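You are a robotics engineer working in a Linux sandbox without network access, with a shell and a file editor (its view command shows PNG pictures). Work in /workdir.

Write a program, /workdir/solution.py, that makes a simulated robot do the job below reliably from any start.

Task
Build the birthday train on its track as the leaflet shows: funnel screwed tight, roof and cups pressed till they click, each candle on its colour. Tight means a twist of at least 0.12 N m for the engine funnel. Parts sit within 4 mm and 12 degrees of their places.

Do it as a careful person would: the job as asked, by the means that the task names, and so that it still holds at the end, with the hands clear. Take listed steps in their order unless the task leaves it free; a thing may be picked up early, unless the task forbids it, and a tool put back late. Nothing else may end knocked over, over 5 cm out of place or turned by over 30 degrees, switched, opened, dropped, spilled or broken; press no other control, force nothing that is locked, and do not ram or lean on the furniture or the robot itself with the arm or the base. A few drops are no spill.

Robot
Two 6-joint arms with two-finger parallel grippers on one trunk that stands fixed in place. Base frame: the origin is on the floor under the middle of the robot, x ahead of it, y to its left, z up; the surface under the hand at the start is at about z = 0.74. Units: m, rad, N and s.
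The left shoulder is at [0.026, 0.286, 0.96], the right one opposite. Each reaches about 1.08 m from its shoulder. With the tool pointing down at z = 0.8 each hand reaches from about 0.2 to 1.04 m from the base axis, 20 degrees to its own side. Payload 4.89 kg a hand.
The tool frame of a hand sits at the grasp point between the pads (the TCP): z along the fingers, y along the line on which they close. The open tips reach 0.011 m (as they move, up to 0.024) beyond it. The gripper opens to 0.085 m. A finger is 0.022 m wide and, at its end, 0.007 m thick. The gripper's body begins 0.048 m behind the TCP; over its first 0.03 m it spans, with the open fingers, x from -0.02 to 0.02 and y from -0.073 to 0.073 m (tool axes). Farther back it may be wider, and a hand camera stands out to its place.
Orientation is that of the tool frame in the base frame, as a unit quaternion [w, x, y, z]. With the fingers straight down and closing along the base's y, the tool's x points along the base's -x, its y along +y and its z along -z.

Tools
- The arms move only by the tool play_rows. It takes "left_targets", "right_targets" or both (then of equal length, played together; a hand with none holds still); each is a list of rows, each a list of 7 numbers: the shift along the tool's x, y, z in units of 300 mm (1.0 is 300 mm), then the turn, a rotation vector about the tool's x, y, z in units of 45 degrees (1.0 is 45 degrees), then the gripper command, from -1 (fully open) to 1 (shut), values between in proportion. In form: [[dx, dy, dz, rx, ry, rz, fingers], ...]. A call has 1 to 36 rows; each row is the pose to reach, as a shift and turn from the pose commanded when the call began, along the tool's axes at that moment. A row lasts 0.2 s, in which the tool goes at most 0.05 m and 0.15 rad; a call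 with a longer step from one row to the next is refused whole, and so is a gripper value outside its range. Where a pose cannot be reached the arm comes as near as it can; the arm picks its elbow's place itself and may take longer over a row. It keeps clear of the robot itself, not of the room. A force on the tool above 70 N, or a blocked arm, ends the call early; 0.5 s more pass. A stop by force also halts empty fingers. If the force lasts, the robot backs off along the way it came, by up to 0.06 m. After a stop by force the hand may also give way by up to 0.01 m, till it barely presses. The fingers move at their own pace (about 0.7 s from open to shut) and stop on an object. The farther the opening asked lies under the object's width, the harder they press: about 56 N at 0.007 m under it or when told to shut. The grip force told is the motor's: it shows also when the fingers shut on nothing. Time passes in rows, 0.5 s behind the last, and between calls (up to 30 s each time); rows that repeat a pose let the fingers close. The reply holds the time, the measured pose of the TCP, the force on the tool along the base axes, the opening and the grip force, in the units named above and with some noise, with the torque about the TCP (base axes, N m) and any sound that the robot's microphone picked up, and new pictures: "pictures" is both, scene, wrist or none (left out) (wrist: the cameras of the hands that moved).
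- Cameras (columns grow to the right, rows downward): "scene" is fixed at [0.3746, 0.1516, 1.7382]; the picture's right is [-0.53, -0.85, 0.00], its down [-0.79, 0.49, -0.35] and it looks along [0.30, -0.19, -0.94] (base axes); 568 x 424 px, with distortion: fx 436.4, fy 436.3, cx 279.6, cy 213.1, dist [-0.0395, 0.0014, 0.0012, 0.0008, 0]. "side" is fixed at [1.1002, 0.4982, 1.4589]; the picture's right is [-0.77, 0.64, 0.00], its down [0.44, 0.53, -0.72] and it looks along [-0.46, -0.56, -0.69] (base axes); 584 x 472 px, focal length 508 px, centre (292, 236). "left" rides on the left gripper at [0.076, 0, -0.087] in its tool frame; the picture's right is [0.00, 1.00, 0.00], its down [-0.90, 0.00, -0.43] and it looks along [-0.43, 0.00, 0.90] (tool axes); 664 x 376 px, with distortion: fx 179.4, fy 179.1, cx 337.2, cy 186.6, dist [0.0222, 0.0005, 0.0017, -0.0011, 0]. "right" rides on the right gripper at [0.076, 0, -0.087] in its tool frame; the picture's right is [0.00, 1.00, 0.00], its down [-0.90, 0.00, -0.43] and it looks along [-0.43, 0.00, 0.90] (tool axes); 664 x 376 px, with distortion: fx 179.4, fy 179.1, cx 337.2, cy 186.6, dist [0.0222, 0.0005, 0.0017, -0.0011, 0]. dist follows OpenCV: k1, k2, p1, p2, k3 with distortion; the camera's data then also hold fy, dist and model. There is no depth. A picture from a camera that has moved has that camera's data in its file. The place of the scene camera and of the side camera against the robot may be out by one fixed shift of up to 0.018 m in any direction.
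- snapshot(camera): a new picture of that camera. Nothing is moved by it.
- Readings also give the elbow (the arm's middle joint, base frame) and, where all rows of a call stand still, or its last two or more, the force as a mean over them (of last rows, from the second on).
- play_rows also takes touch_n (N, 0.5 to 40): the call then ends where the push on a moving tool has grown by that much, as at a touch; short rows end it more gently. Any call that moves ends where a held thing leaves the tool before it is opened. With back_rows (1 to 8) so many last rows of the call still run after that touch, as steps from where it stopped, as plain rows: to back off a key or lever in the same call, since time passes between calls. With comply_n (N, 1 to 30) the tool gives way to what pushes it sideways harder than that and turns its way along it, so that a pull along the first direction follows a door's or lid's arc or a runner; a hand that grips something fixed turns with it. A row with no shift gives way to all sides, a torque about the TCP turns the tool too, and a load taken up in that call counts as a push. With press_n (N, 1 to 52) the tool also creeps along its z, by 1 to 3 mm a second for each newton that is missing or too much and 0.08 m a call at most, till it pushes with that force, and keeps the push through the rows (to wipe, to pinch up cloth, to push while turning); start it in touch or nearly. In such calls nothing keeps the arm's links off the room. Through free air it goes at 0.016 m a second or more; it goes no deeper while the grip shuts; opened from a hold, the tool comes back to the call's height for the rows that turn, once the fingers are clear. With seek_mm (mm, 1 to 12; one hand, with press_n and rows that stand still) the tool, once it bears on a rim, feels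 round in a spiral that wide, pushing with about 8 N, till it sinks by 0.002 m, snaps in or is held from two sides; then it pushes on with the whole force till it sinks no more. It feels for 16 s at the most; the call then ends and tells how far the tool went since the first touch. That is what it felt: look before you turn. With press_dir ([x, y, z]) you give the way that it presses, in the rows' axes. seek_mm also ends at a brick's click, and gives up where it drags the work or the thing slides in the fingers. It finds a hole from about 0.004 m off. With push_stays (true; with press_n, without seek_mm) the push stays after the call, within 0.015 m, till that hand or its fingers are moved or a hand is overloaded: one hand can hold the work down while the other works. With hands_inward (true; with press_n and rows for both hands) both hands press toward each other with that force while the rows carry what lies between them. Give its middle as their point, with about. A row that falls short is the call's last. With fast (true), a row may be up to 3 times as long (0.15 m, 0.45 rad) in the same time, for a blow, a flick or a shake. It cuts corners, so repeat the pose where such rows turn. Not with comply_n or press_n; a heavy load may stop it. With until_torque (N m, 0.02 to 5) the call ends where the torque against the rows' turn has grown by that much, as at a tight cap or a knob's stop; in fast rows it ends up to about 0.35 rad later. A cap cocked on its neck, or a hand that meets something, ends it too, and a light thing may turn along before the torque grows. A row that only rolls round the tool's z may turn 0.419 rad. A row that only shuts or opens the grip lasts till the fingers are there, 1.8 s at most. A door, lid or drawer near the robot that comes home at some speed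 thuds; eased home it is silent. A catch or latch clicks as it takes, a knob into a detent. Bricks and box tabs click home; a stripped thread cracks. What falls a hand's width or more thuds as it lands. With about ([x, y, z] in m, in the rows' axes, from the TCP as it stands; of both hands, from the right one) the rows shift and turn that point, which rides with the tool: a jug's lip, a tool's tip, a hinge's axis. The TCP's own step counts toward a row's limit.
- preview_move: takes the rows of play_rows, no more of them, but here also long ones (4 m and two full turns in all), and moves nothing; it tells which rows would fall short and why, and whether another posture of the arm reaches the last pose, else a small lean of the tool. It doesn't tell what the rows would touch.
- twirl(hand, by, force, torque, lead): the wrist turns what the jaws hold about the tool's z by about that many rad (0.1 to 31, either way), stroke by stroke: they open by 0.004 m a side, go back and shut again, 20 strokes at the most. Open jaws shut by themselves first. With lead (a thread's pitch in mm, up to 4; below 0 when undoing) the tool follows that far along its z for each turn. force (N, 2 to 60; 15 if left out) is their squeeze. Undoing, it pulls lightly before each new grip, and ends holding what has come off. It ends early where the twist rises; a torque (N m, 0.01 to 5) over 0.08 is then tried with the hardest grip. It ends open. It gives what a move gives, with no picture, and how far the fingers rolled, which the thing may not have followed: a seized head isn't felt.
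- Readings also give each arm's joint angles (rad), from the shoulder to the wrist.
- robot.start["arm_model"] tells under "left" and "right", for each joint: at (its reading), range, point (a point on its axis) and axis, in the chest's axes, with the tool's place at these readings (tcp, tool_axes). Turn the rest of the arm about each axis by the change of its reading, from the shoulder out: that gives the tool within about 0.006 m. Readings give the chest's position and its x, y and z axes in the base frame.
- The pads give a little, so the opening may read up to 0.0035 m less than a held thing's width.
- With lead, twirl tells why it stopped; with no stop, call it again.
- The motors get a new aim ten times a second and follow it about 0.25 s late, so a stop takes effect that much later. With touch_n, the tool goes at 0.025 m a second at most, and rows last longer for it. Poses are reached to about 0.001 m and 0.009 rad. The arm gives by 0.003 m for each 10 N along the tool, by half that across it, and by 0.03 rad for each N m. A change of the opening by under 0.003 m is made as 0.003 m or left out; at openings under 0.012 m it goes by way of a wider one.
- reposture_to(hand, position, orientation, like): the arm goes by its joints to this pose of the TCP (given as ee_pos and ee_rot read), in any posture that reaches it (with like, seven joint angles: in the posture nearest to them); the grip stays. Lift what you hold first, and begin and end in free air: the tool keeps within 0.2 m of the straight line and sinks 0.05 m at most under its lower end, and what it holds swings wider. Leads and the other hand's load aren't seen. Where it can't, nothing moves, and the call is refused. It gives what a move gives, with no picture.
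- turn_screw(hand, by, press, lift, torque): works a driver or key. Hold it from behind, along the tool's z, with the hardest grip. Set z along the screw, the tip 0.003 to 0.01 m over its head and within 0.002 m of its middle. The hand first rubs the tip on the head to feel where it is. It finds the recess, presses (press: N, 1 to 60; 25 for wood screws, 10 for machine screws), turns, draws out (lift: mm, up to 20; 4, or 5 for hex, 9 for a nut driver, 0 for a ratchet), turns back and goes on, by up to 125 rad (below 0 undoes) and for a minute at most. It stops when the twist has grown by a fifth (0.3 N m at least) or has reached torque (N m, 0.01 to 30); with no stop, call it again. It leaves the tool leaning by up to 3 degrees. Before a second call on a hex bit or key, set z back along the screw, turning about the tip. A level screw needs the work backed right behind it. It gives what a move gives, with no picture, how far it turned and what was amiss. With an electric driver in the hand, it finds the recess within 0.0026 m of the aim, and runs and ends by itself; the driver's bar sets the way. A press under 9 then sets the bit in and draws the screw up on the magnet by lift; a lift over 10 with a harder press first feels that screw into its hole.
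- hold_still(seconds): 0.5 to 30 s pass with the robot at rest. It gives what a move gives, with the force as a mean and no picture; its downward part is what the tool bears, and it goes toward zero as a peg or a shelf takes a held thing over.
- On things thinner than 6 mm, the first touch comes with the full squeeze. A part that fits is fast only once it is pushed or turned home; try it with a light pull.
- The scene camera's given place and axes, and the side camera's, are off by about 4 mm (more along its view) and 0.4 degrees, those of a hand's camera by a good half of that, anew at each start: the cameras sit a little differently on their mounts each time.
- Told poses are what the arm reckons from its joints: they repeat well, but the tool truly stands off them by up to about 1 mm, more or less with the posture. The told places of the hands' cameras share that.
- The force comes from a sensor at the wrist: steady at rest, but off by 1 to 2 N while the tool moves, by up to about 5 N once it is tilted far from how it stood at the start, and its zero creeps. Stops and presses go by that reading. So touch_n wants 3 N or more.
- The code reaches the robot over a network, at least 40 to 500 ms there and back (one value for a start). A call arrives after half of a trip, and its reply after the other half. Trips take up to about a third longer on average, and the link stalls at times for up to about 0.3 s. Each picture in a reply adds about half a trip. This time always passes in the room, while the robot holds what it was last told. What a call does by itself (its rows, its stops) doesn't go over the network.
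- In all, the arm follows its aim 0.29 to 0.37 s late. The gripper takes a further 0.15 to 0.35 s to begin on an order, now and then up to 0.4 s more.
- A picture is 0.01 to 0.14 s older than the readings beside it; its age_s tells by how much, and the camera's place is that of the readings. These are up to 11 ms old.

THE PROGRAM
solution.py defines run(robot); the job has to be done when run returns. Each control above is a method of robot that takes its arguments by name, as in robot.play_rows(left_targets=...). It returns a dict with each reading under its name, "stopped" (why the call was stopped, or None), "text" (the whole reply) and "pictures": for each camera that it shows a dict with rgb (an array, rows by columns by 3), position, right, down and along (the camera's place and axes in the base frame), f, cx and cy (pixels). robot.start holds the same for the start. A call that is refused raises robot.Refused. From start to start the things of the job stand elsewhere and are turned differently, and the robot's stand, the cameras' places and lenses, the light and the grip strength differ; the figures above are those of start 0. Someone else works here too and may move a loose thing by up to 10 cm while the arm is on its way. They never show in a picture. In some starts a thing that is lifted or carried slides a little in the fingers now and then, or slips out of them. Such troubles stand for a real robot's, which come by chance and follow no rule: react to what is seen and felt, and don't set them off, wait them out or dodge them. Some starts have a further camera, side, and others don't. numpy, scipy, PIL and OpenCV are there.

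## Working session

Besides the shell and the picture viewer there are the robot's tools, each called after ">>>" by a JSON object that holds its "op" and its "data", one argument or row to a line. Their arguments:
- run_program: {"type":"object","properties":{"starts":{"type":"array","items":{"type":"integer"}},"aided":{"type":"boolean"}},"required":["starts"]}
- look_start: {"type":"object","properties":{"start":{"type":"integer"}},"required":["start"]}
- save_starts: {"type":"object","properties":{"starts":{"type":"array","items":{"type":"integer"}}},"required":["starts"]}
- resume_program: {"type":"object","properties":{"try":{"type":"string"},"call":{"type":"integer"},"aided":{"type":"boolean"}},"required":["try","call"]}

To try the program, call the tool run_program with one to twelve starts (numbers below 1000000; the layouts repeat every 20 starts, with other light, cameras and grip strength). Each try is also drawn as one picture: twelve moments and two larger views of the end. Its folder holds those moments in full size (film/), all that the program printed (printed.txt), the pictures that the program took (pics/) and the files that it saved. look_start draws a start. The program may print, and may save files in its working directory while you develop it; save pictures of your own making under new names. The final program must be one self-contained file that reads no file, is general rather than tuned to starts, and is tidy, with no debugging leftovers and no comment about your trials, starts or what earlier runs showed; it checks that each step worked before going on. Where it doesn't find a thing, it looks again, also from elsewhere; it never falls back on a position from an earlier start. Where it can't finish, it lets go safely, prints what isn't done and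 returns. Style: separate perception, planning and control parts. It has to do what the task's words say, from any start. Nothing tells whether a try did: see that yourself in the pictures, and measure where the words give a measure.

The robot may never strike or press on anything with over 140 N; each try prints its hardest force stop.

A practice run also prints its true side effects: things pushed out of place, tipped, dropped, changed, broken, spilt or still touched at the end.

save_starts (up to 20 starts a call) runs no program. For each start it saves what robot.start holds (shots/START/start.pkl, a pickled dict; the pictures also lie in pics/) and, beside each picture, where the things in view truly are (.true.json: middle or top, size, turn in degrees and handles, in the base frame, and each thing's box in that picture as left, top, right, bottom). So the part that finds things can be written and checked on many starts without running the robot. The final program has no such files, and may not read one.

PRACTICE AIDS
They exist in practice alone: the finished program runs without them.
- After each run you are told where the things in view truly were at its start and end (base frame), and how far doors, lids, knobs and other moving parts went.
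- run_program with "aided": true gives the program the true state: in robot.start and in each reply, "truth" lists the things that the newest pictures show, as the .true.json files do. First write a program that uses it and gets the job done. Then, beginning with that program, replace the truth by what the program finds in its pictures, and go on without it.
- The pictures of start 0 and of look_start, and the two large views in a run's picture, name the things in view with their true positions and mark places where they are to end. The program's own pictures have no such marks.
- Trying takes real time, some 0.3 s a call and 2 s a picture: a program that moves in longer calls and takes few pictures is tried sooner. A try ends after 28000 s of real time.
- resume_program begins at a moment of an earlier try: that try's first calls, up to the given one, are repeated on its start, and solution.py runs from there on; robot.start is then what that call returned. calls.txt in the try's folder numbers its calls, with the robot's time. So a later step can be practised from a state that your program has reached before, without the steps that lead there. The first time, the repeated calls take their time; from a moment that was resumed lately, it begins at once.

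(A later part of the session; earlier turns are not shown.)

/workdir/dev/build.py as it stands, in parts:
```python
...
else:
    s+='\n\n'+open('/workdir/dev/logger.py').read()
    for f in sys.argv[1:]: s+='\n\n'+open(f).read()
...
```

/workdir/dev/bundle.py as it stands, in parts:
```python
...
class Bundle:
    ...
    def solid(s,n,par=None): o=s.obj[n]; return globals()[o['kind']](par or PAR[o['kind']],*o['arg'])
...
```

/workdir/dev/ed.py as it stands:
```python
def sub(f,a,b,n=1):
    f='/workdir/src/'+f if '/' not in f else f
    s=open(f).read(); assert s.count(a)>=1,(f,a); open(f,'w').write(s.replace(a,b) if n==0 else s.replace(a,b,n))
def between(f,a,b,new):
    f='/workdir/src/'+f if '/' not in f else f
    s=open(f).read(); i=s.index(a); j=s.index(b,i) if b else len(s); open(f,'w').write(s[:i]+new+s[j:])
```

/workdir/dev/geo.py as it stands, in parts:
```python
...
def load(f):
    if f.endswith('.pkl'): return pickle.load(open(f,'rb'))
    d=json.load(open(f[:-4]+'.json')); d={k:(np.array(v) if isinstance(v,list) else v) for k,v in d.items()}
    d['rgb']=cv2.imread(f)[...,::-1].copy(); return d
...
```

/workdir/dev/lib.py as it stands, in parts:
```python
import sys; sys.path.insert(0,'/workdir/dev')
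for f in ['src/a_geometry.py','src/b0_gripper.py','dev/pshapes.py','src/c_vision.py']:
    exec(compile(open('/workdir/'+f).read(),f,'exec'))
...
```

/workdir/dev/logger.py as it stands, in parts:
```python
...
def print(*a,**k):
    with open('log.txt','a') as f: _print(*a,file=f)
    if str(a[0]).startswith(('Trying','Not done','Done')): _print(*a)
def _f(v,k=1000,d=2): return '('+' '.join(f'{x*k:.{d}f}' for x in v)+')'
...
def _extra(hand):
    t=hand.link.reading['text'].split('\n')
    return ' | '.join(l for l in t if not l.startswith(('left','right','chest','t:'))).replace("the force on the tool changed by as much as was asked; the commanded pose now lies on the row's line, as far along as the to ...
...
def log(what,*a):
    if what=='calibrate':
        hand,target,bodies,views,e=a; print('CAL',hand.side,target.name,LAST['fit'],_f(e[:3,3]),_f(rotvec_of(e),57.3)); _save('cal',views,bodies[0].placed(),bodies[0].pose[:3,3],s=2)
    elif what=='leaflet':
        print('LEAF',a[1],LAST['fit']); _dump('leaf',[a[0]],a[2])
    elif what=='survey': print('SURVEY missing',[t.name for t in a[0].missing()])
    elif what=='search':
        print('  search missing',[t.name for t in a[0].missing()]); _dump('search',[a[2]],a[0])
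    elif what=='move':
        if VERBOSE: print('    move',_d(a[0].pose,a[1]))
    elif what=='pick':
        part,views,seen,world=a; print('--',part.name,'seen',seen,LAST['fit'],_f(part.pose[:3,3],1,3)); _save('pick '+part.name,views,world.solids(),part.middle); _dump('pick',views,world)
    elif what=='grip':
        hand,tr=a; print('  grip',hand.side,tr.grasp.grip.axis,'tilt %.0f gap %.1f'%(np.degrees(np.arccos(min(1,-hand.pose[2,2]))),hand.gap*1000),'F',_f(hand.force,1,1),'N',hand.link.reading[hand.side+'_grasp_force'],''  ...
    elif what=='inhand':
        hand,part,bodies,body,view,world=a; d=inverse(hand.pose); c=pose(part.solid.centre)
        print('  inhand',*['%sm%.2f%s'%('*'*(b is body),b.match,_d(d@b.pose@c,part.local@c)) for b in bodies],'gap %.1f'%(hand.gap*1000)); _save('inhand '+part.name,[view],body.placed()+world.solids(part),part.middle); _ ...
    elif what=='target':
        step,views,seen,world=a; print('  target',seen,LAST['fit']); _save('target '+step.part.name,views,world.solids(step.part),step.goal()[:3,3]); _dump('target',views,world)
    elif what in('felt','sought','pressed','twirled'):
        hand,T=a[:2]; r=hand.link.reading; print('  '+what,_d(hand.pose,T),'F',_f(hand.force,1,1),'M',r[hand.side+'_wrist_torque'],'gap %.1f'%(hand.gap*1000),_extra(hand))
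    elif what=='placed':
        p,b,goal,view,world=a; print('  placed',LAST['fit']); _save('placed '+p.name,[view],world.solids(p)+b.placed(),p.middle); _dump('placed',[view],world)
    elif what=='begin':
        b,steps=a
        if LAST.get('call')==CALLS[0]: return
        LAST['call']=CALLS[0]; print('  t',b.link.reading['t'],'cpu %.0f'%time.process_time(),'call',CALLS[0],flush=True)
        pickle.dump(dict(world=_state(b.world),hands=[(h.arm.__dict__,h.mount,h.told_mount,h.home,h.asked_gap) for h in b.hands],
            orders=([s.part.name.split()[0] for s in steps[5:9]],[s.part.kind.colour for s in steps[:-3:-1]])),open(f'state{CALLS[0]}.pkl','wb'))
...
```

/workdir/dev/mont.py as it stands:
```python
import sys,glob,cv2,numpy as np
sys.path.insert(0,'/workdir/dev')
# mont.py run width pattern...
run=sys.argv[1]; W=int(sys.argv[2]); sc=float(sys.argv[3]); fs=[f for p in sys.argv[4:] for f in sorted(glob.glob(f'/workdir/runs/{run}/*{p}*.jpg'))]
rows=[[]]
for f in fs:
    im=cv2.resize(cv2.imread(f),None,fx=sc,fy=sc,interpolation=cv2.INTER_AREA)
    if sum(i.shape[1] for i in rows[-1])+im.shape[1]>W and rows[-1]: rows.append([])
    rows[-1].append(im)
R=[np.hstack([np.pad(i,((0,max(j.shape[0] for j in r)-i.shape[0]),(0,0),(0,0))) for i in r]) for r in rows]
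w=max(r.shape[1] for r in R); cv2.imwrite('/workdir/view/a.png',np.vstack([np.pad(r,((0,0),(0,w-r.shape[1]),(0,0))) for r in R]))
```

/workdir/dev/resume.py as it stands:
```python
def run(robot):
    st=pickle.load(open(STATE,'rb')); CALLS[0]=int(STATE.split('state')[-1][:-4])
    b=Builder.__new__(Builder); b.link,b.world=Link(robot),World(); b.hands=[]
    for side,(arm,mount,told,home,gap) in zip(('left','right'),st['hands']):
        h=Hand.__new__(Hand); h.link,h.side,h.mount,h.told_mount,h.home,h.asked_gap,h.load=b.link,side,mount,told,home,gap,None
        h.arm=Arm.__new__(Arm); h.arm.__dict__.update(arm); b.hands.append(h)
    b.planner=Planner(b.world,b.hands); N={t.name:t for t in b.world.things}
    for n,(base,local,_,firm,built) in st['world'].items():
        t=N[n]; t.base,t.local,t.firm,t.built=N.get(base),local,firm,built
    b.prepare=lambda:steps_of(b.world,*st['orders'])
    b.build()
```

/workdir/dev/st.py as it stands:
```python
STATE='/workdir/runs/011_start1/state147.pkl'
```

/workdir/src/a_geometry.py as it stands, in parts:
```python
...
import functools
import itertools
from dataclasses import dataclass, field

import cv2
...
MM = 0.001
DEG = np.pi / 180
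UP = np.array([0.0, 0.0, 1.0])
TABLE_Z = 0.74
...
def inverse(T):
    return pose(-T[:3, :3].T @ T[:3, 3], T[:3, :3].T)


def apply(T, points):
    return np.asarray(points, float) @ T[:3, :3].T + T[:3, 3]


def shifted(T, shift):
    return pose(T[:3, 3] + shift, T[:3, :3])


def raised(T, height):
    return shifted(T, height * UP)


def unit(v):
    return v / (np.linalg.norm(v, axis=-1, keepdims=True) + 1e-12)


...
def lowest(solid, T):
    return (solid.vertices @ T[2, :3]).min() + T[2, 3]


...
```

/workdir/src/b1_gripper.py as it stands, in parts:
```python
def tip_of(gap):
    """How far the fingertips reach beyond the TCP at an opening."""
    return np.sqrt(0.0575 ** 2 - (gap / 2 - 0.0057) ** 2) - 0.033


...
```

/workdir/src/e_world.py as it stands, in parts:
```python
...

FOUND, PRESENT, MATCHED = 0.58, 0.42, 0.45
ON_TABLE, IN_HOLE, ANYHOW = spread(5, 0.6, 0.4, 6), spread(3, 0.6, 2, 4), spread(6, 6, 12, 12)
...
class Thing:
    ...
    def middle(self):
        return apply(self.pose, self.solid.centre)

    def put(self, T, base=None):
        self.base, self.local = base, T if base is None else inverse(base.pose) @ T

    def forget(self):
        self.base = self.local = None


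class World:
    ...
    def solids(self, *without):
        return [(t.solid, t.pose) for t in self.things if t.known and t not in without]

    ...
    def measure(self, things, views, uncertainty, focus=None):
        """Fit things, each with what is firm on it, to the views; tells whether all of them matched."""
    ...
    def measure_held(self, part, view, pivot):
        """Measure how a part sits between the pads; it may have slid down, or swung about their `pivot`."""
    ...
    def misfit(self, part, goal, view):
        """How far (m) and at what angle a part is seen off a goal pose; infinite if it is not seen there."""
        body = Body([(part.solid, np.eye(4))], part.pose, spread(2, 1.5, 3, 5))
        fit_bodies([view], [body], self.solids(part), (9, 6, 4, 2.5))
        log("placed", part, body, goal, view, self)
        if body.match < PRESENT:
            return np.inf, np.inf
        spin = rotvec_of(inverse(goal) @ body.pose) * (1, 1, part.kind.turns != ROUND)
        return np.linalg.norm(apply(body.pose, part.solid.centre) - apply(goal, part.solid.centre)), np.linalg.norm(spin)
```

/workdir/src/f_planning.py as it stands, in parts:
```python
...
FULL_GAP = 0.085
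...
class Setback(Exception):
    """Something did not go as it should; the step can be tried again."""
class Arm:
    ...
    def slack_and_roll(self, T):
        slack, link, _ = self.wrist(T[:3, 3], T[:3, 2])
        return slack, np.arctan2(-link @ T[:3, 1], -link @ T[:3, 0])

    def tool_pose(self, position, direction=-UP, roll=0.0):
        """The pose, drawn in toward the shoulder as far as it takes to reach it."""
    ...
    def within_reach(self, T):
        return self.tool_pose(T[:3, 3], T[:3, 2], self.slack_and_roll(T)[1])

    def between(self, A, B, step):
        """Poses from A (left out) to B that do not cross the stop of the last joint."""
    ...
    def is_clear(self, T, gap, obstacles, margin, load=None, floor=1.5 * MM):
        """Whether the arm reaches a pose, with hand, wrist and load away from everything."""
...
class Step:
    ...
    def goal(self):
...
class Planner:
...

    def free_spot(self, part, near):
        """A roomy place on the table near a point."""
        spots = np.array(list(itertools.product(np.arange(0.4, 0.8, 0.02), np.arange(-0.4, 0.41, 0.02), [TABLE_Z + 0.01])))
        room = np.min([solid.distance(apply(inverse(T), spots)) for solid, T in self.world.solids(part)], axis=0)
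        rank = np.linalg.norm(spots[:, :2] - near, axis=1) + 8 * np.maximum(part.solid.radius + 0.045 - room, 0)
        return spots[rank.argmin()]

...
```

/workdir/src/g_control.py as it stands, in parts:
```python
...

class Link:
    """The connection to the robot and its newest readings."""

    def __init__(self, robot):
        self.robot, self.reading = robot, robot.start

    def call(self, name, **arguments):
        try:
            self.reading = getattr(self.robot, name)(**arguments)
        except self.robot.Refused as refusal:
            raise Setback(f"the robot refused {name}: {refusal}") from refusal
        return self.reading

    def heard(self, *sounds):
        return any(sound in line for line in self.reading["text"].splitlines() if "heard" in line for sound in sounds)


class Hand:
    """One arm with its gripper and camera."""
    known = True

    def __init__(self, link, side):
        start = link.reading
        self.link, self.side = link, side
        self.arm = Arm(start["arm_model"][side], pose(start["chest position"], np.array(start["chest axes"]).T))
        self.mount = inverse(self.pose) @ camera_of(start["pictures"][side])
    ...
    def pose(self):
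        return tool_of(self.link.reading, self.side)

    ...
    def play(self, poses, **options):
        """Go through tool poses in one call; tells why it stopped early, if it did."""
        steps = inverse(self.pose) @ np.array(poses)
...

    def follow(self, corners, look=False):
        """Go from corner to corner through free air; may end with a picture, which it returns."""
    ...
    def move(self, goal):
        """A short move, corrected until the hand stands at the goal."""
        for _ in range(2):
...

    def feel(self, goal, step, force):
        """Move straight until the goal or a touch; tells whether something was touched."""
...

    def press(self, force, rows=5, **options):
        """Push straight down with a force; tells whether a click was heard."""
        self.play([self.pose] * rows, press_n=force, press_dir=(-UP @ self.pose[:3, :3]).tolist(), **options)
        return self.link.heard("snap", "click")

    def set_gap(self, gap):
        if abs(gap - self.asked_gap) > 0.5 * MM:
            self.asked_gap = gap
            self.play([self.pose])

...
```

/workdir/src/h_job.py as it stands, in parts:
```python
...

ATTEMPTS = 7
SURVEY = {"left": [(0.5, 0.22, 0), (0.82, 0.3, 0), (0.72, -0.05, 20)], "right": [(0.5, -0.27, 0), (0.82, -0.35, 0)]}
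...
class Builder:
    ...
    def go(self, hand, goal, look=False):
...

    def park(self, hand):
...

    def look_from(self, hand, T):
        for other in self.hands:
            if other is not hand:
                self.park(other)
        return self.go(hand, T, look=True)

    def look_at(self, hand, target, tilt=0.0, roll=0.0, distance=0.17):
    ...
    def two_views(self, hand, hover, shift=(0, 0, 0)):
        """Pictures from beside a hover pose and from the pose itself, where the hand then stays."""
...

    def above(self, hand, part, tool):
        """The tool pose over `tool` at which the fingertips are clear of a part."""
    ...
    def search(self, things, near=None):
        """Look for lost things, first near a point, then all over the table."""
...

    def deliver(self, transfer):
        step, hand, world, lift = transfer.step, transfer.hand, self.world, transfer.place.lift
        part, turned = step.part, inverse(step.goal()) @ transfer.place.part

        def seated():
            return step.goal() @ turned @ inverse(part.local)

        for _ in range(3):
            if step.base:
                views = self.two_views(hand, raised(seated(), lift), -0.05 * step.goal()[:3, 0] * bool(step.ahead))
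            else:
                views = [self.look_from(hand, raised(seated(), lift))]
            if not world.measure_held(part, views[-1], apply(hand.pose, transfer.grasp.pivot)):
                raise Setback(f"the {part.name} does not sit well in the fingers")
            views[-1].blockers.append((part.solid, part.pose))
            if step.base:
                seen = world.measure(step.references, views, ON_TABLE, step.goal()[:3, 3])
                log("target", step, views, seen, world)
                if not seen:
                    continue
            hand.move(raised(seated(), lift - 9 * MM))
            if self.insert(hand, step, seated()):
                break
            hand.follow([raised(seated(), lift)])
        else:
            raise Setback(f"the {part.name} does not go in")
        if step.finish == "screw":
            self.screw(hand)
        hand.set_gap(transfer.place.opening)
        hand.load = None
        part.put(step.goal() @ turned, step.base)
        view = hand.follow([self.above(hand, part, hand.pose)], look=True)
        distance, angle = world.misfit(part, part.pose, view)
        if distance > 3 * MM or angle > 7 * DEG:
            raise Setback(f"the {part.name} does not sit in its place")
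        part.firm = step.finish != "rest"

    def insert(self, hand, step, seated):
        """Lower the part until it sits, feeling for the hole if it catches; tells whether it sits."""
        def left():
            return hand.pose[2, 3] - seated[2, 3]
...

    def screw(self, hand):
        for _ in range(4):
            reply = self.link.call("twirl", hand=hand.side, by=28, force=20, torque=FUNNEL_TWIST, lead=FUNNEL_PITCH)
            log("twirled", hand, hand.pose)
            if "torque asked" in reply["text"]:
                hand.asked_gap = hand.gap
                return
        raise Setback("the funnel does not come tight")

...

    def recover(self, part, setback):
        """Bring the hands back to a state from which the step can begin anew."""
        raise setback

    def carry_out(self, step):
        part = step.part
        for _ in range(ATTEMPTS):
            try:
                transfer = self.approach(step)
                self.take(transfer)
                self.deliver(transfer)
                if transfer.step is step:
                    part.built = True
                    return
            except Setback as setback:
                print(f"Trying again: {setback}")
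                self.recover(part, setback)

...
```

>>> {"op": "resume_program", "data": {
  "try": "011_start1",
  "call": 147
}}

```text
start 1: the program crashed; ended at 594 s after 60 calls; force stops 0; side effects: train cup1 is still touched; picture: runs/012_start1/film.png
truly, at the start (base frame, m): train track middle [0.747, -0.058, 0.759], turned -92.0 degrees; engine chassis middle [0.582, 0.35, 0.774], turned 98.0 degrees; engine boiler middle [0.81, 0.443, 0.758], turned -57.0 degrees; engine cab middle [0.647, 0.138, 0.76], turned -67.0 degrees; train wagon middle [0.582, -0.055, 0.754], turned 66.0 degrees; birthday candle middle [0.611, -0.379, 0.78], turned -86.0 degrees; train wagon middle [0.439, 0.125, 0.754], turned -47.0 degrees; birthday candle middle [0.527, -0.385, 0.78], turned -86.0 degrees; train wagon middle [0.638, -0.181, 0.754], turned -95.0 degrees; birthday candle middle [0.653, -0.376, 0.78], turned -86.0 degrees; train wagon middle [0.619, 0.065, 0.754], turned 1.0 degrees; birthday candle middle [0.569, -0.382, 0.78], turned -86.0 degrees; sun figure middle [0.786, 0.343, 0.791], turned -92.0 degrees; number figure middle [0.784, 0.278, 0.791], turned -92.0 degrees; engine funnel middle [0.408, -0.046, 0.754], turned 77.0 degrees; cab roof middle [0.409, 0.283, 0.747], turned 176.0 degrees
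truly, at the end (base frame, m): train track middle [0.747, -0.059, 0.759], turned -91.0 degrees; engine chassis middle [0.735, 0.104, 0.785], turned -92.0 degrees; engine boiler middle [0.735, 0.123, 0.791], turned -92.0 degrees; engine cab middle [0.734, 0.072, 0.793], turned -92.0 degrees; train wagon middle [0.732, 0.001, 0.765], turned -92.0 degrees; birthday candle middle [0.611, -0.379, 0.78], turned -86.0 degrees; train wagon middle [0.73, -0.079, 0.765], turned -91.0 degrees; birthday candle middle [0.527, -0.385, 0.78], turned -86.0 degrees; train wagon middle [0.729, -0.159, 0.765], turned -93.0 degrees; birthday candle middle [0.653, -0.376, 0.78], turned -86.0 degrees; train wagon middle [0.727, -0.238, 0.765], turned -89.0 degrees; birthday candle middle [0.569, -0.382, 0.78], turned -86.0 degrees; sun figure middle [0.786, 0.343, 0.791], turned -92.0 degrees; number figure middle [0.784, 0.278, 0.791], turned -92.0 degrees; engine funnel middle [0.736, 0.125, 0.817], turned 83.0 degrees; cab roof middle [0.734, 0.071, 0.821], turned 178.0 degrees
Trying again: the cup 2 does not go in
Traceback (most recent call last):
  File "solution.py", line 1880, in run
    b.build()
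    ~~~~~~~^^
  File "solution.py", line 1772, in build
    self.carry_out(step)
    ~~~~~~~~~~~~~~^^^^^^
  File "solution.py", line 1765, in carry_out
    self.recover(part, setback)
    ~~~~~~~~~~~~^^^^^^^^^^^^^^^
  File "solution.py", line 1751, in recover
    raise setback
  File "solution.py", line 1759, in carry_out
    self.deliver(transfer)
    ~~~~~~~~~~~~^^^^^^^^^^
  File "solution.py", line 1704, in deliver
    raise Setback(f"the {part.name} does not go in")
<run_path>.Setback: the cup 2 does not go in
```

```bash
cd /workdir && cut -c1-250 runs/012_start1/log.txt | head -60; python dev/mont.py 012_start1 1700 0.8 cup
```

```text
  t 454.4 cpu 0 call 147
-- cup 1 seen True *m0.82(0.43 0.31 0.18)(-0.03 0.01 -0.18) (0.649 -0.309 0.740)
  grip right y tilt 0 gap 26.4 F (-0.6 -0.1 0.3) N 42.7 
  inhand *m0.52(-0.11 0.19 -0.16)(0.02 -0.04 0.01) m0.60(-0.28 0.25 -1.01)(0.03 -3.23 0.01) gap 26.4
  target True m0.59(1.54 1.67 0.06)(-0.07 -0.03 -0.33)
  felt (-0.03 0.43 0.87)(0.18 0.07 0.09) F (-0.5 -0.2 1.4) M [0.04, -0.11, -0.02] gap 26.4 stopped in row 8 (right hand): touch
  pressed (0.27 0.53 0.67)(0.11 -0.08 0.09) F (-2.0 -1.1 9.6) M [-0.02, -0.03, -0.01] gap 26.4 
  pressed (0.37 0.63 0.57)(0.11 -0.08 0.09) F (-3.9 -2.0 14.0) M [-0.03, 0.04, -0.02] gap 26.4 
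  pressed (-0.23 0.23 -0.43)(0.15 -0.19 0.09) F (-5.2 -1.9 19.7) M [-0.04, 0.01, -0.03] gap 25.9 heard: snap
  placed m0.64(-0.27 0.89 0.26)(1.42 -0.63 -0.18)
  t 488.8 cpu 3 call 163
-- cup 2 seen True *m0.76(-0.12 -0.24 -0.03)(-0.03 -0.01 0.51) (0.580 -0.201 0.740)
  grip right y tilt 0 gap 26.9 F (-0.3 -0.4 0.2) N 43.3 
  inhand *m0.79(0.07 0.18 -0.05)(0.02 0.01 -0.00) m0.73(-0.10 0.19 -0.21)(0.06 -1.51 0.00) gap 26.9
  target True m0.78(1.84 0.91 0.25)(0.05 -0.02 -1.63)
  felt (0.11 0.48 6.45)(-0.01 -0.11 0.17) F (-0.1 0.1 1.2) M [-0.02, -0.02, -0.01] gap 26.9 stopped in row 7 (right hand): touch
  sought (0.31 -1.12 0.75)(-0.01 -0.11 -0.30) F (-0.8 0.1 1.3) M [0.01, -0.11, 0.01] gap 26.9 the right tool went since the first touch: [0.0005, -0.0018, -0.0056] | stopped in row 5 (right hand): it sank and bears again, or is held from two sides; t
  pressed (0.41 -0.92 0.55)(0.00 -0.22 -0.30) F (-3.1 -0.6 10.3) M [-0.03, -0.05, 0.0] gap 26.9 
  pressed (0.51 -0.72 0.55)(0.00 -0.22 -0.30) F (-4.4 -1.3 14.5) M [-0.04, -0.02, 0.0] gap 26.9 
  pressed (0.91 -0.72 0.05)(0.02 -0.33 -0.30) F (-6.2 -2.2 21.2) M [0.02, -0.04, 0.01] gap 26.9 
  pressed (1.01 -0.52 -2.75)(0.01 -0.33 -0.19) F (-6.2 -1.8 30.3) M [-0.06, 0.15, 0.01] gap 26.9 
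  pressed (1.11 -0.52 -2.75)(0.01 -0.33 -0.19) F (-8.0 -2.5 38.6) M [-0.1, 0.28, 0.0] gap 26.9 
  pressed (1.11 -0.52 -2.85)(0.00 -0.22 -0.19) F (-10.5 -3.5 48.9) M [-0.13, 0.38, 0.02] gap 26.9 
  inhand m0.55(-0.59 0.07 -0.41)(0.00 0.04 0.00) *m0.71(-0.15 0.06 -2.54)(0.05 -2.34 -0.00) gap 26.9
  target True m0.78(-0.77 -0.83 -0.14)(0.11 -0.15 -0.10)
  felt (0.54 -0.12 5.45)(-0.15 0.23 0.27) F (-0.7 0.0 0.0) M [-0.01, -0.12, 0.0] gap 26.9 stopped in row 7 (right hand): touch
  sought (1.04 -2.42 0.65)(0.33 -0.17 -1.25) F (-1.2 6.0 6.8) M [0.12, -0.14, 0.03] gap 26.4 the right tool went since the first touch: [0.0005, -0.0025, 0.0001]
  pressed (0.94 -2.62 0.65)(0.35 -0.17 -0.32) F (-2.1 6.3 9.4) M [0.04, -0.15, -0.03] gap 26.4 
  pressed (0.84 -2.62 0.65)(0.25 -0.30 -0.32) F (-3.7 5.5 13.3) M [0.03, -0.17, -0.06] gap 26.4 
  pressed (0.84 -2.42 0.45)(-0.08 -0.45 -0.32) F (-6.4 4.8 21.3) M [-0.13, -0.19, -0.05] gap 26.4 
  pressed (0.74 -2.22 0.35)(-0.06 -0.68 -0.32) F (-9.3 3.8 29.4) M [-0.23, -0.23, -0.07] gap 26.4 
  pressed (0.74 -2.22 0.35)(-0.16 -0.80 -0.43) F (-12.5 2.5 39.7) M [-0.26, -0.23, -0.1] gap 26.4 
  pressed (0.74 -2.22 0.25)(-0.26 -0.93 -0.43) F (-15.5 1.2 49.5) M [-0.26, -0.23, -0.14] gap 26.4 
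  inhand *m0.74(0.12 0.01 -0.05)(-0.01 -0.10 -0.00) m0.77(-0.15 0.03 -0.07)(-0.07 -3.24 0.01) gap 26.4
  target True m0.74(0.49 -1.04 -0.13)(0.01 -0.12 1.59)
  felt (-0.31 0.07 0.83)(0.06 -0.07 0.30) F (-0.7 -0.2 1.0) M [0.02, -0.11, 0.01] gap 26.4 stopped in row 8 (right hand): touch
  pressed (-0.21 0.07 0.63)(-0.14 -0.32 0.30) F (-3.6 -1.3 10.1) M [-0.07, -0.12, -0.02] gap 26.4 
  pressed (-0.21 0.17 0.63)(-0.13 -0.44 0.30) F (-5.6 -2.2 14.5) M [-0.06, -0.16, -0.04] gap 26.4 
  pressed (-0.21 0.17 0.53)(-0.23 -0.57 0.18) F (-7.8 -2.9 20.6) M [-0.1, -0.14, -0.05] gap 26.4 
  pressed (-0.31 0.17 0.53)(-0.09 -0.78 0.18) F (-8.5 -2.1 30.1) M [-0.13, -0.17, -0.07] gap 26.4 
  pressed (-0.31 0.17 0.43)(-0.17 -1.02 0.18) F (-11.4 -3.4 40.2) M [-0.14, -0.17, -0.05] gap 26.4 
  pressed (-0.31 0.17 0.43)(-0.16 -1.14 0.18) F (-14.4 -4.7 50.3) M [-0.15, -0.15, -0.07] gap 26.4 
Trying again: the cup 2 does not go in
```

View /workdir/view/a.png

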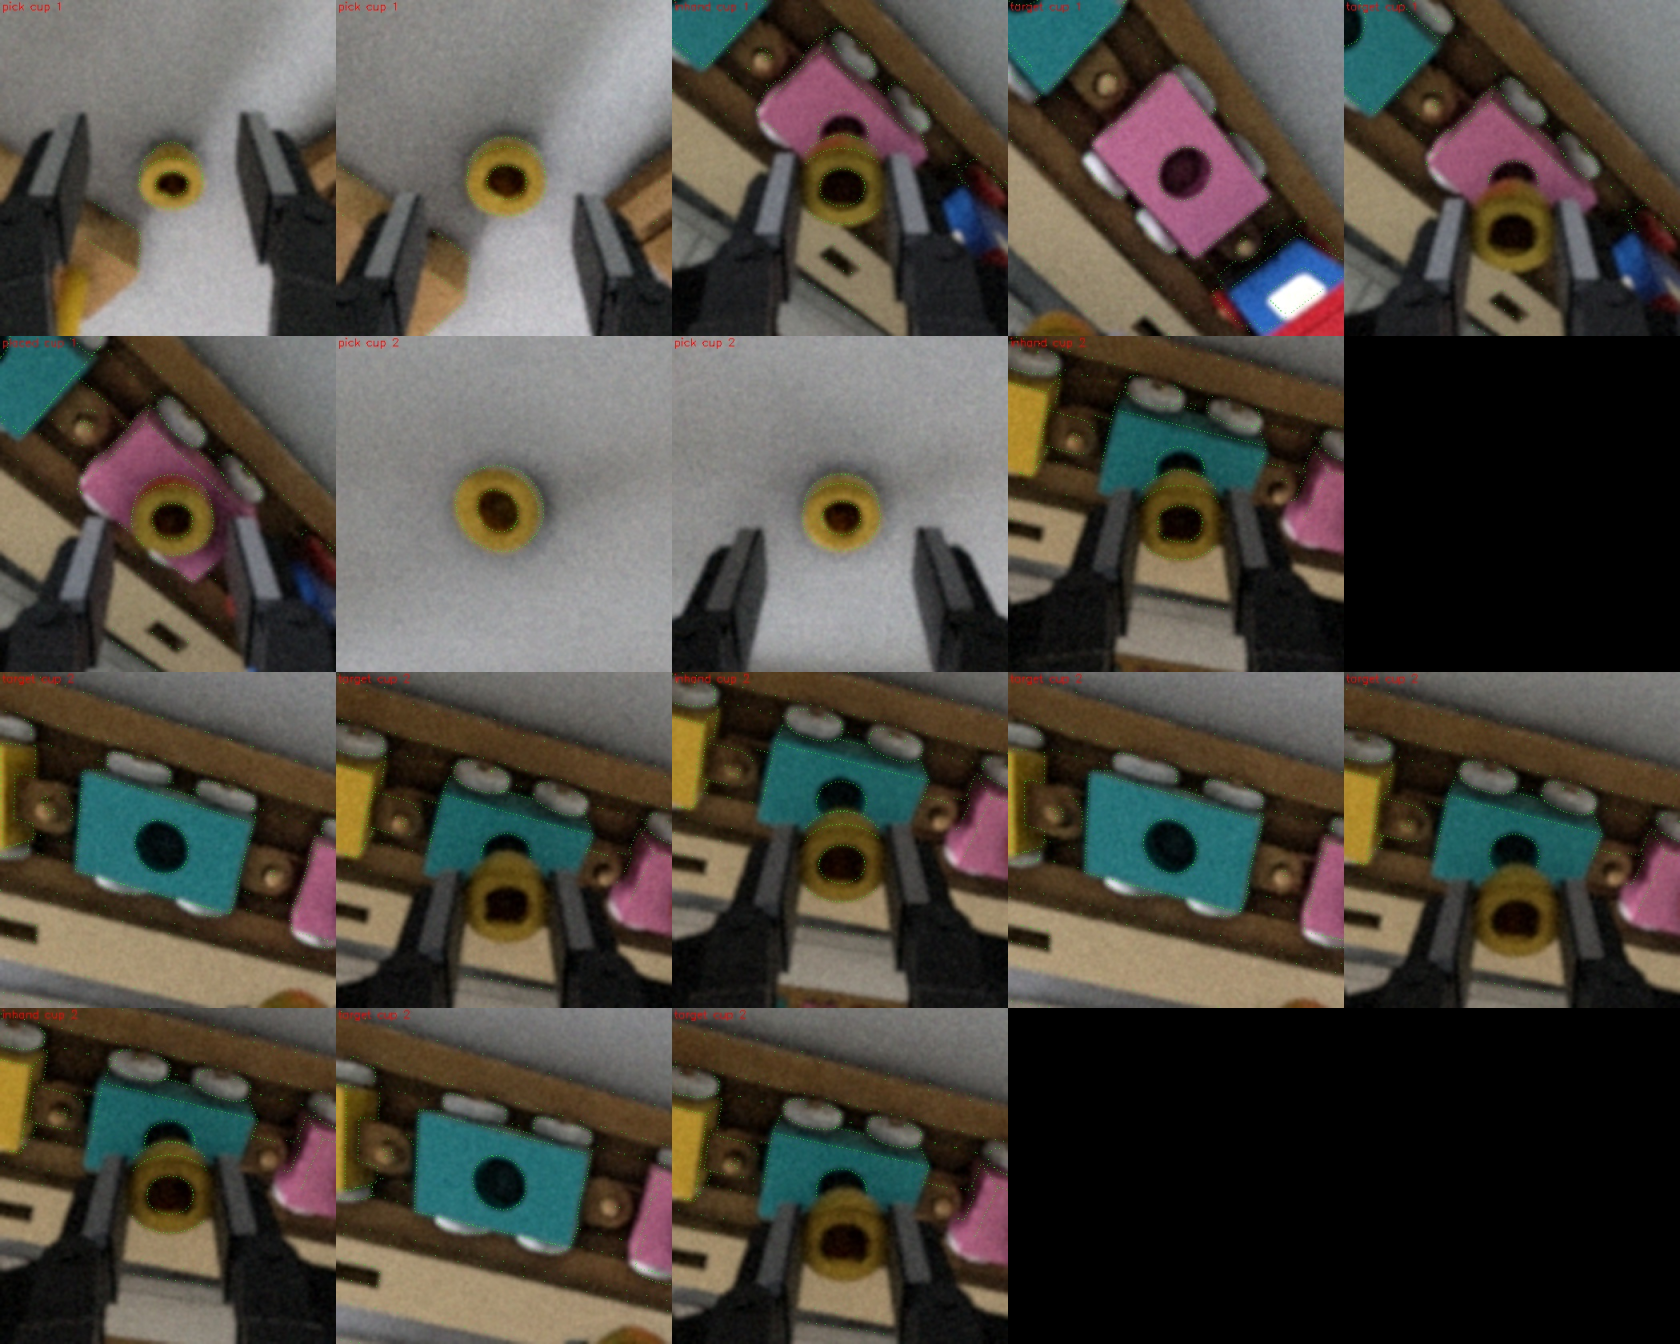

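```bash
cd /workdir && python - <<'E'
exec(open('/workdir/dev/ed.py').read())
between('g_control.py','    def press(','    def set_gap','''    def press(self, force, direction=-UP, **options):
        """Push with a force for a moment."""
        self.play([self.pose] * 5, press_n=force, press_dir=(unit(direction) @ self.pose[:3, :3]).tolist(), **options)

''')
between('g_control.py','class Link','class Hand','''class Link:
    """The connection to the robot, its newest readings, and the count of the clicks heard."""

    def __init__(self, robot):
        self.robot, self.reading, self.clicks = robot, robot.start, 0

    def call(self, name, **arguments):
        try:
            self.reading = getattr(self.robot, name)(**arguments)
        except self.robot.Refused as refusal:
            raise Setback(f"the robot refused {name}: {refusal}") from refusal
        self.clicks += bool(re.search("heard.*(snap|click)", self.reading["text"]))
        return self.reading


''')
sub('a_geometry.py','import itertools\n','import itertools\nimport re\n')
between('h_job.py','    def deliver','    def screw','''    def deliver(self, transfer):
        step, hand, world, lift = transfer.step, transfer.hand, self.world, transfer.place.lift
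        part, turned = step.part, inverse(step.goal()) @ transfer.place.part
        clicks = self.link.clicks

        def seated():
            return step.goal() @ turned @ inverse(part.local)

        for _ in range(3):
            if step.base:
                views = self.two_views(hand, raised(seated(), lift), -0.05 * step.goal()[:3, 0] * bool(step.ahead))
            else:
                views = [self.look_from(hand, raised(seated(), lift))]
            if not world.measure_held(part, views[-1], apply(hand.pose, transfer.grasp.pivot)):
                raise Setback(f"the {part.name} does not sit well in the fingers")
            views[-1].blockers.append((part.solid, part.pose))
            if step.base:
                seen = world.measure(step.references, views, ON_TABLE, step.goal()[:3, 3])
                log("target", step, views, seen, world)
                if not seen:
                    continue
            hand.move(raised(seated(), lift - 9 * MM))
            if self.insert(hand, step, seated()):
                break
            hand.follow([raised(seated(), lift)])
        else:
            raise Setback(f"the {part.name} does not go in")
        if step.finish == "screw":
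            self.screw(hand)
        hand.set_gap(transfer.place.opening)
        hand.load = None
        part.put(step.goal() @ turned, step.base)
        self.check(hand, part)
        if step.finish == "click" and self.link.clicks == clicks:
            self.press_home(part)
        part.firm = step.finish != "rest"

    def check(self, hand, part):
        view = hand.follow([self.above(hand, part, hand.pose)], look=True)
        distance, angle = self.world.misfit(part, part.pose, view)
        if distance > 3 * MM or angle > 7 * DEG:
            raise Setback(f"the {part.name} does not sit in its place")

    def insert(self, hand, step, seated):
        """Lower the part until it sits, feeling for the hole if it catches; tells whether it sits."""
        def sits():
            return hand.pose[2, 3] - seated[2, 3] < 3.5 * MM

        hand.feel(raised(seated, -(6 if step.part.solid.high[2] > 0.069 else 2) * MM), 2.5 * MM, 5)
        log("felt", hand, seated)
        if step.base and not step.part.kind.coupling:
            for options in ({}, {"seek_mm": 3}):
                if not sits():
                    hand.press(8, **options)
                    log("sought", hand, seated)
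        return sits()

    def press_home(self, part):
        """Press on a part with shut fingers, ever harder, until it clicks."""
        hand, touch = self.planner.pressing(part)
        hand.set_gap(0)
        self.bring(hand, raised(touch, 8 * MM))
        hand.move(raised(touch, 8 * MM))
        hand.feel(raised(touch, -3 * MM), 2.5 * MM, 4)
        log("felt", hand, touch)
        clicks, direction = self.link.clicks, -UP
        for force in (10, 16, 23, 31, 40, 50):
            if self.link.clicks == clicks:
                hand.press(force, direction)
                log("pressed", hand, touch)
                direction = direction + 0.5 * hand.force * (1, 1, 0) / force
        hand.follow([raised(touch, 15 * MM)])
        if self.link.clicks == clicks:
            raise Setback(f"the {part.name} does not click")

''')
sub('h_job.py','''    def look_from(self, hand, T):
        for other in self.hands:
            if other is not hand:
                self.park(other)
        return self.go(hand, T, look=True)
''','''    def bring(self, hand, T, look=False):
        """Move one hand to a pose, with the other one out of its way."""
        for other in self.hands:
            if other is not hand:
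                self.park(other)
        return self.go(hand, T, look)

    def look_from(self, hand, T):
        return self.bring(hand, T, look=True)
''')
sub('f_planning.py','''    def free_spot(''','''    def pressing(self, part):
        """A hand, and the pose in which its shut fingertips touch the top of a part."""
        top, others = apply(part.pose, (0, 0, part.solid.high[2])), self.world.solids(part)
        for tilt, hand in itertools.product((0, 10, 20), sorted(self.hands, key=lambda h: np.linalg.norm(h.pose[:3, 3] - top))):
            direction = -UP + np.tan(tilt * DEG) * unit((top - hand.arm.base) * (1, 1, 0))
            for roll in (hand.arm.slack_and_roll(hand.pose)[1], 0, 0.8, -0.8, 1.6, -1.6):
                T = hand.arm.tool_pose(top - tip_of(0) * unit(direction), unit(direction), roll)
                if (np.linalg.norm(apply(T, (0, 0, tip_of(0))) - top) < 1 * MM
                        and all(hand.arm.is_clear(raised(T, h), 0, others, 1 * MM) for h in (0, 15 * MM))):
                    return hand, T
        raise Setback(f"the {part.name} cannot be pressed")

    def free_spot(''')
E
echo "STATE='/workdir/runs/012_start1/state163.pkl'" > dev/st.py; python dev/build.py dev/st.py dev/resume.py
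```

```text
1910 lines
```

>>> {"op": "resume_program", "data": {
  "try": "012_start1",
  "call": 163
}}

```text
start 1: the program crashed; ended at 649 s after 82 calls; force stops 0; side effects: none; picture: runs/013_start1/film.png
truly, at the start (base frame, m): train track middle [0.747, -0.058, 0.759], turned -92.0 degrees; engine chassis middle [0.582, 0.35, 0.774], turned 98.0 degrees; engine boiler middle [0.81, 0.443, 0.758], turned -57.0 degrees; engine cab middle [0.647, 0.138, 0.76], turned -67.0 degrees; train wagon middle [0.582, -0.055, 0.754], turned 66.0 degrees; birthday candle middle [0.611, -0.379, 0.78], turned -86.0 degrees; train wagon middle [0.439, 0.125, 0.754], turned -47.0 degrees; birthday candle middle [0.527, -0.385, 0.78], turned -86.0 degrees; train wagon middle [0.638, -0.181, 0.754], turned -95.0 degrees; birthday candle middle [0.653, -0.376, 0.78], turned -86.0 degrees; train wagon middle [0.619, 0.065, 0.754], turned 1.0 degrees; birthday candle middle [0.569, -0.382, 0.78], turned -86.0 degrees; sun figure middle [0.786, 0.343, 0.791], turned -92.0 degrees; number figure middle [0.784, 0.278, 0.791], turned -92.0 degrees; engine funnel middle [0.408, -0.046, 0.754], turned 77.0 degrees; cab roof middle [0.409, 0.283, 0.747], turned 176.0 degrees
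truly, at the end (base frame, m): train track middle [0.747, -0.058, 0.759], turned -91.0 degrees; engine chassis middle [0.736, 0.106, 0.785], turned -90.0 degrees; engine boiler middle [0.736, 0.125, 0.791], turned -91.0 degrees; engine cab middle [0.736, 0.074, 0.793], turned -91.0 degrees; train wagon middle [0.733, 0.003, 0.765], turned -93.0 degrees; birthday candle middle [0.733, 0.003, 0.807], turned -46.0 degrees; train wagon middle [0.73, -0.077, 0.765], turned -91.0 degrees; birthday candle middle [0.527, -0.385, 0.78], turned -86.0 degrees; train wagon middle [0.728, -0.158, 0.765], turned -90.0 degrees; birthday candle middle [0.653, -0.376, 0.78], turned -86.0 degrees; train wagon middle [0.727, -0.237, 0.765], turned -92.0 degrees; birthday candle middle [0.569, -0.382, 0.78], turned -86.0 degrees; sun figure middle [0.786, 0.343, 0.791], turned -92.0 degrees; number figure middle [0.784, 0.278, 0.791], turned -92.0 degrees; engine funnel middle [0.736, 0.127, 0.817], turned 84.0 degrees; cab roof middle [0.736, 0.073, 0.821], turned 180.0 degrees
Trying again: the pink candle does not sit in its place
Traceback (most recent call last):
  File "solution.py", line 1910, in run
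    b.build()
    ~~~~~~~^^
  File "solution.py", line 1802, in build
    self.carry_out(step)
    ~~~~~~~~~~~~~~^^^^^^
  File "solution.py", line 1795, in carry_out
    self.recover(part, setback)
    ~~~~~~~~~~~~^^^^^^^^^^^^^^^
  File "solution.py", line 1781, in recover
    raise setback
  File "solution.py", line 1789, in carry_out
    self.deliver(transfer)
    ~~~~~~~~~~~~^^^^^^^^^^
  File "solution.py", line 1725, in deliver
    self.check(hand, part)
    ~~~~~~~~~~^^^^^^^^^^^^
  File "solution.py", line 1734, in check
    raise Setback(f"the {part.name} does not sit in its place")
<run_path>.Setback: the pink candle does not sit in its place
```

```bash
cd /workdir && cut -c1-170 runs/013_start1/log.txt | head -60; python dev/mont.py 013_start1 1700 0.8 candle
```

```text
  t 488.8 cpu 1 call 163
-- cup 2 seen True *m0.78(0.08 0.07 -0.67)(-0.02 -0.01 -0.46) (0.580 -0.202 0.739)
  grip right y tilt 0 gap 26.9 F (-0.8 -0.1 0.5) N 43.2 
  inhand *m0.81(-0.20 0.08 -0.27)(-0.00 0.01 0.00) m0.81(0.00 0.07 -0.77)(-0.07 0.21 0.01) gap 26.9
  target True m0.77(1.91 0.75 -0.11)(0.07 -0.11 -1.78)
  felt (0.03 0.15 0.38)(0.37 -0.08 0.07) F (-0.4 0.0 0.8) M [-0.01, -0.1, 0.0] gap 26.9 stopped in row 8 (right hand): touch
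  placed m0.61(0.27 0.38 0.74)(0.40 -1.53 -0.16)
  felt (0.06 0.29 2.07)(0.09 0.24 -0.15) F (-0.6 0.0 1.0) M [-0.02, -0.12, -0.01] gap 0.0 stopped in row 5 (right hand): touch
  pressed (0.36 0.49 1.87)(0.10 0.13 -0.15) F (-3.0 -1.2 10.5) M [-0.06, -0.08, -0.01] gap 0.0 
  pressed (0.36 0.19 1.87)(0.25 -0.20 -0.15) F (-2.9 -0.5 15.6) M [-0.02, -0.04, 0.0] gap 0.0 
  pressed (0.16 0.39 1.67)(0.29 -0.54 -0.15) F (-1.7 -0.9 24.7) M [-0.08, -0.02, -0.01] gap 0.0 
  pressed (-0.34 -0.01 0.57)(0.28 -0.43 -0.15) F (-0.5 -0.4 32.4) M [-0.07, 0.19, 0.0] gap 0.0 heard: snap
  t 532.6 cpu 2 call 186
-- cup 3 seen True *m0.76(0.16 -0.14 -0.15)(-0.01 -0.07 -0.09) (0.424 -0.177 0.740)
  grip right y tilt 0 gap 25.9 F (-0.3 -0.2 0.5) N 40.1 
  inhand *m0.74(0.20 0.08 0.04)(0.02 0.01 0.00) m0.67(-0.93 0.14 -0.02)(0.04 -5.83 -0.01) gap 25.9
  target True m0.91(0.11 0.34 0.10)(0.10 -0.13 1.02)
  felt (0.34 0.48 8.80)(0.04 -0.00 0.15) F (-0.8 -0.3 -0.1) M [0.03, -0.14, -0.01] gap 25.9 stopped in row 6 (right hand): touch
  sought (0.74 0.38 0.60)(0.05 -0.12 0.15) F (-1.4 -0.3 8.1) M [-0.03, -0.1, 0.0] gap 25.9 
  placed m0.68(0.74 0.51 0.32)(-0.24 -0.24 0.14)
  felt (-0.64 0.60 1.72)(0.21 0.14 -0.14) F (-0.3 0.1 1.0) M [0.0, -0.06, -0.01] gap 0.0 stopped in row 5 (right hand): touch
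  pressed (-0.34 0.70 1.52)(0.21 0.14 -0.14) F (-2.7 -0.8 8.8) M [-0.02, -0.04, 0.0] gap 0.0 
  pressed (-0.04 0.70 1.62)(0.23 0.03 -0.14) F (-3.5 -0.7 16.7) M [-0.03, 0.03, 0.0] gap 0.0 
  pressed (-0.24 0.60 1.42)(0.17 -0.44 -0.14) F (-2.1 -0.5 23.6) M [-0.01, -0.06, -0.01] gap 0.0 
  pressed (-0.74 0.60 0.52)(0.16 -0.33 -0.14) F (-1.8 0.3 33.6) M [-0.02, 0.08, -0.02] gap 0.0 heard: snap
  t 578.2 cpu 4 call 210
-- cup 4 seen True *m0.79(-0.05 -0.21 -0.25)(-0.02 -0.03 0.52) (0.501 -0.100 0.740)
  grip right y tilt 0 gap 26.9 F (-0.5 -0.5 0.6) N 43.5 
  inhand *m0.74(0.17 -0.03 0.04)(-0.00 -0.01 -0.00) m0.72(-0.25 0.03 -0.15)(-0.12 -2.92 -0.00) gap 26.9
  target True m0.69(0.50 0.41 0.39)(-0.00 -0.03 -0.05)
  felt (-0.30 0.09 0.54)(0.17 -0.27 -0.42) F (-0.1 -0.2 1.0) M [0.01, -0.06, 0.01] gap 26.9 stopped in row 8 (right hand): touch
  placed m0.65(0.82 0.37 0.60)(0.21 -1.53 0.49)
  felt (0.22 -0.40 2.18)(-0.23 -0.23 0.02) F (-0.5 -0.2 1.1) M [0.01, -0.09, 0.0] gap 0.0 stopped in row 5 (right hand): touch
  pressed (0.42 0.00 1.88)(-0.23 -0.34 0.02) F (-1.5 -1.4 10.5) M [-0.03, -0.09, 0.0] gap 0.0 
  pressed (0.52 -0.10 1.68)(-0.23 -0.57 0.02) F (-1.1 -1.0 16.3) M [0.0, -0.07, 0.01] gap 0.0 
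  pressed (0.12 -0.30 0.58)(-0.23 -0.46 0.02) F (-2.0 -1.2 23.0) M [0.01, 0.07, 0.02] gap 0.0 heard: snap
  t 620.0 cpu 6 call 232
-- pink candle seen True *m0.71(-2.49 0.02 0.14)(0.47 -0.23 -0.06) (0.612 -0.379 0.745)
  grip right y tilt 0 gap 12.0 F (-0.4 0.0 0.4) N 46.7 
  inhand *m0.65(0.28 -0.06 0.15)(0.11 0.13 0.00) m0.36(-3.16 -0.43 23.70)(0.52 -11.12 -0.04) gap 12.0
  target True m0.59(-0.23 -0.33 -0.07)(0.03 -0.19 -1.18)
  felt (-0.16 0.20 0.35)(0.35 0.02 0.26) F (-0.2 -0.3 1.2) M [0.03, -0.06, -0.01] gap 12.0 stopped in row 11 (right hand): touch
  placed m0.41(0.23 -0.09 0.12)(-0.73 -0.11 -0.11)
Trying again: the pink candle does not sit in its place
```

View /workdir/view/a.png

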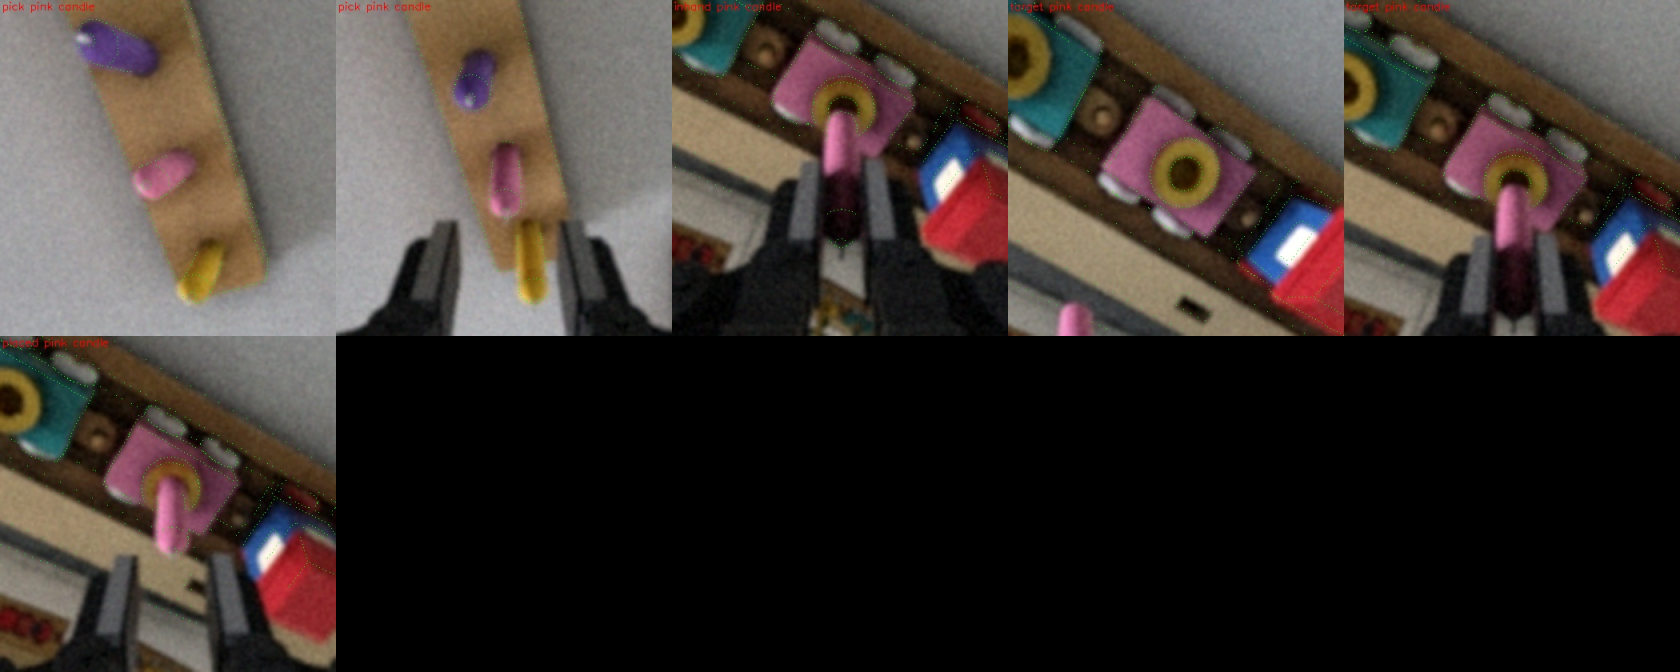

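```bash
cd /workdir && python - <<'E'
exec(open('/workdir/dev/ed.py').read())
between('h_job.py','    def recover','    def carry_out','''    def put_down(self, hand):
        """Set the held part on a free spot of the table."""
        part = hand.load
        spot = self.planner.free_spot(part, np.clip(part.middle[:2], (0.45, -0.3), (0.62, 0.3)))
        T = shifted(hand.pose, (*(spot - part.middle)[:2], TABLE_Z - lowest(part.solid, part.pose)))
        self.bring(hand, raised(T, 0.025))
        hand.feel(raised(T, -5 * MM), 2.5 * MM, 4)

    def recover(self, part):
        """Empty the hands, lift them clear, and look for the part anew."""
        for hand in self.hands:
            if hand.load and hand.gap > hand.asked_gap + 2 * MM:
                self.put_down(hand)
        near = part.middle if part.known else None
        for hand in self.hands:
            if hand.load or hand.pose[2, 3] < TABLE_Z + 0.13:
                hand.load = None
                hand.set_gap(min(max(hand.gap + 8 * MM, hand.asked_gap), FULL_GAP))
                hand.follow([hand.arm.within_reach(raised(hand.pose, TABLE_Z + 0.14 - hand.pose[2, 3]))])
        part.forget()
        self.search([part], near if near is None else near * (1, 1, 0) + TABLE_Z * UP)
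        if not part.known:
            raise Setback(f"the {part.name} is lost")

''')
sub('h_job.py','self.recover(part, setback)','log("setback", self)\n                self.recover(part)')
sub('h_job.py','ATTEMPTS = 7','ATTEMPTS = 4')
sub('h_job.py','''                self.recover(part)
''','''                self.recover(part)
        raise Setback("gave up")
''')
sub('e_world.py','''        if body.match < PRESENT:
            return np.inf''','''        if body.match < 0.25:
            return np.inf''')
sub('e_world.py','FOUND, PRESENT, MATCHED = 0.58, 0.42, 0.45','FOUND, PRESENT, MATCHED = 0.58, 0.42, 0.42')
sub('/workdir/dev/logger.py',"    elif what=='survey':","""    elif what=='setback':
        b=a[0]; print('  SETBACK call',CALLS[0],'t',b.link.reading['t'],[(h.side,h.load and h.load.name,_f(h.pose[:3,3],1,3),h.gap,h.asked_gap) for h in b.hands],_extra(b.hands[0]))
    elif what=='survey':""")
E
echo "STATE='/workdir/runs/013_start1/state232.pkl'" > dev/st.py; python dev/build.py dev/st.py dev/resume.py
```

```text
1934 lines
```

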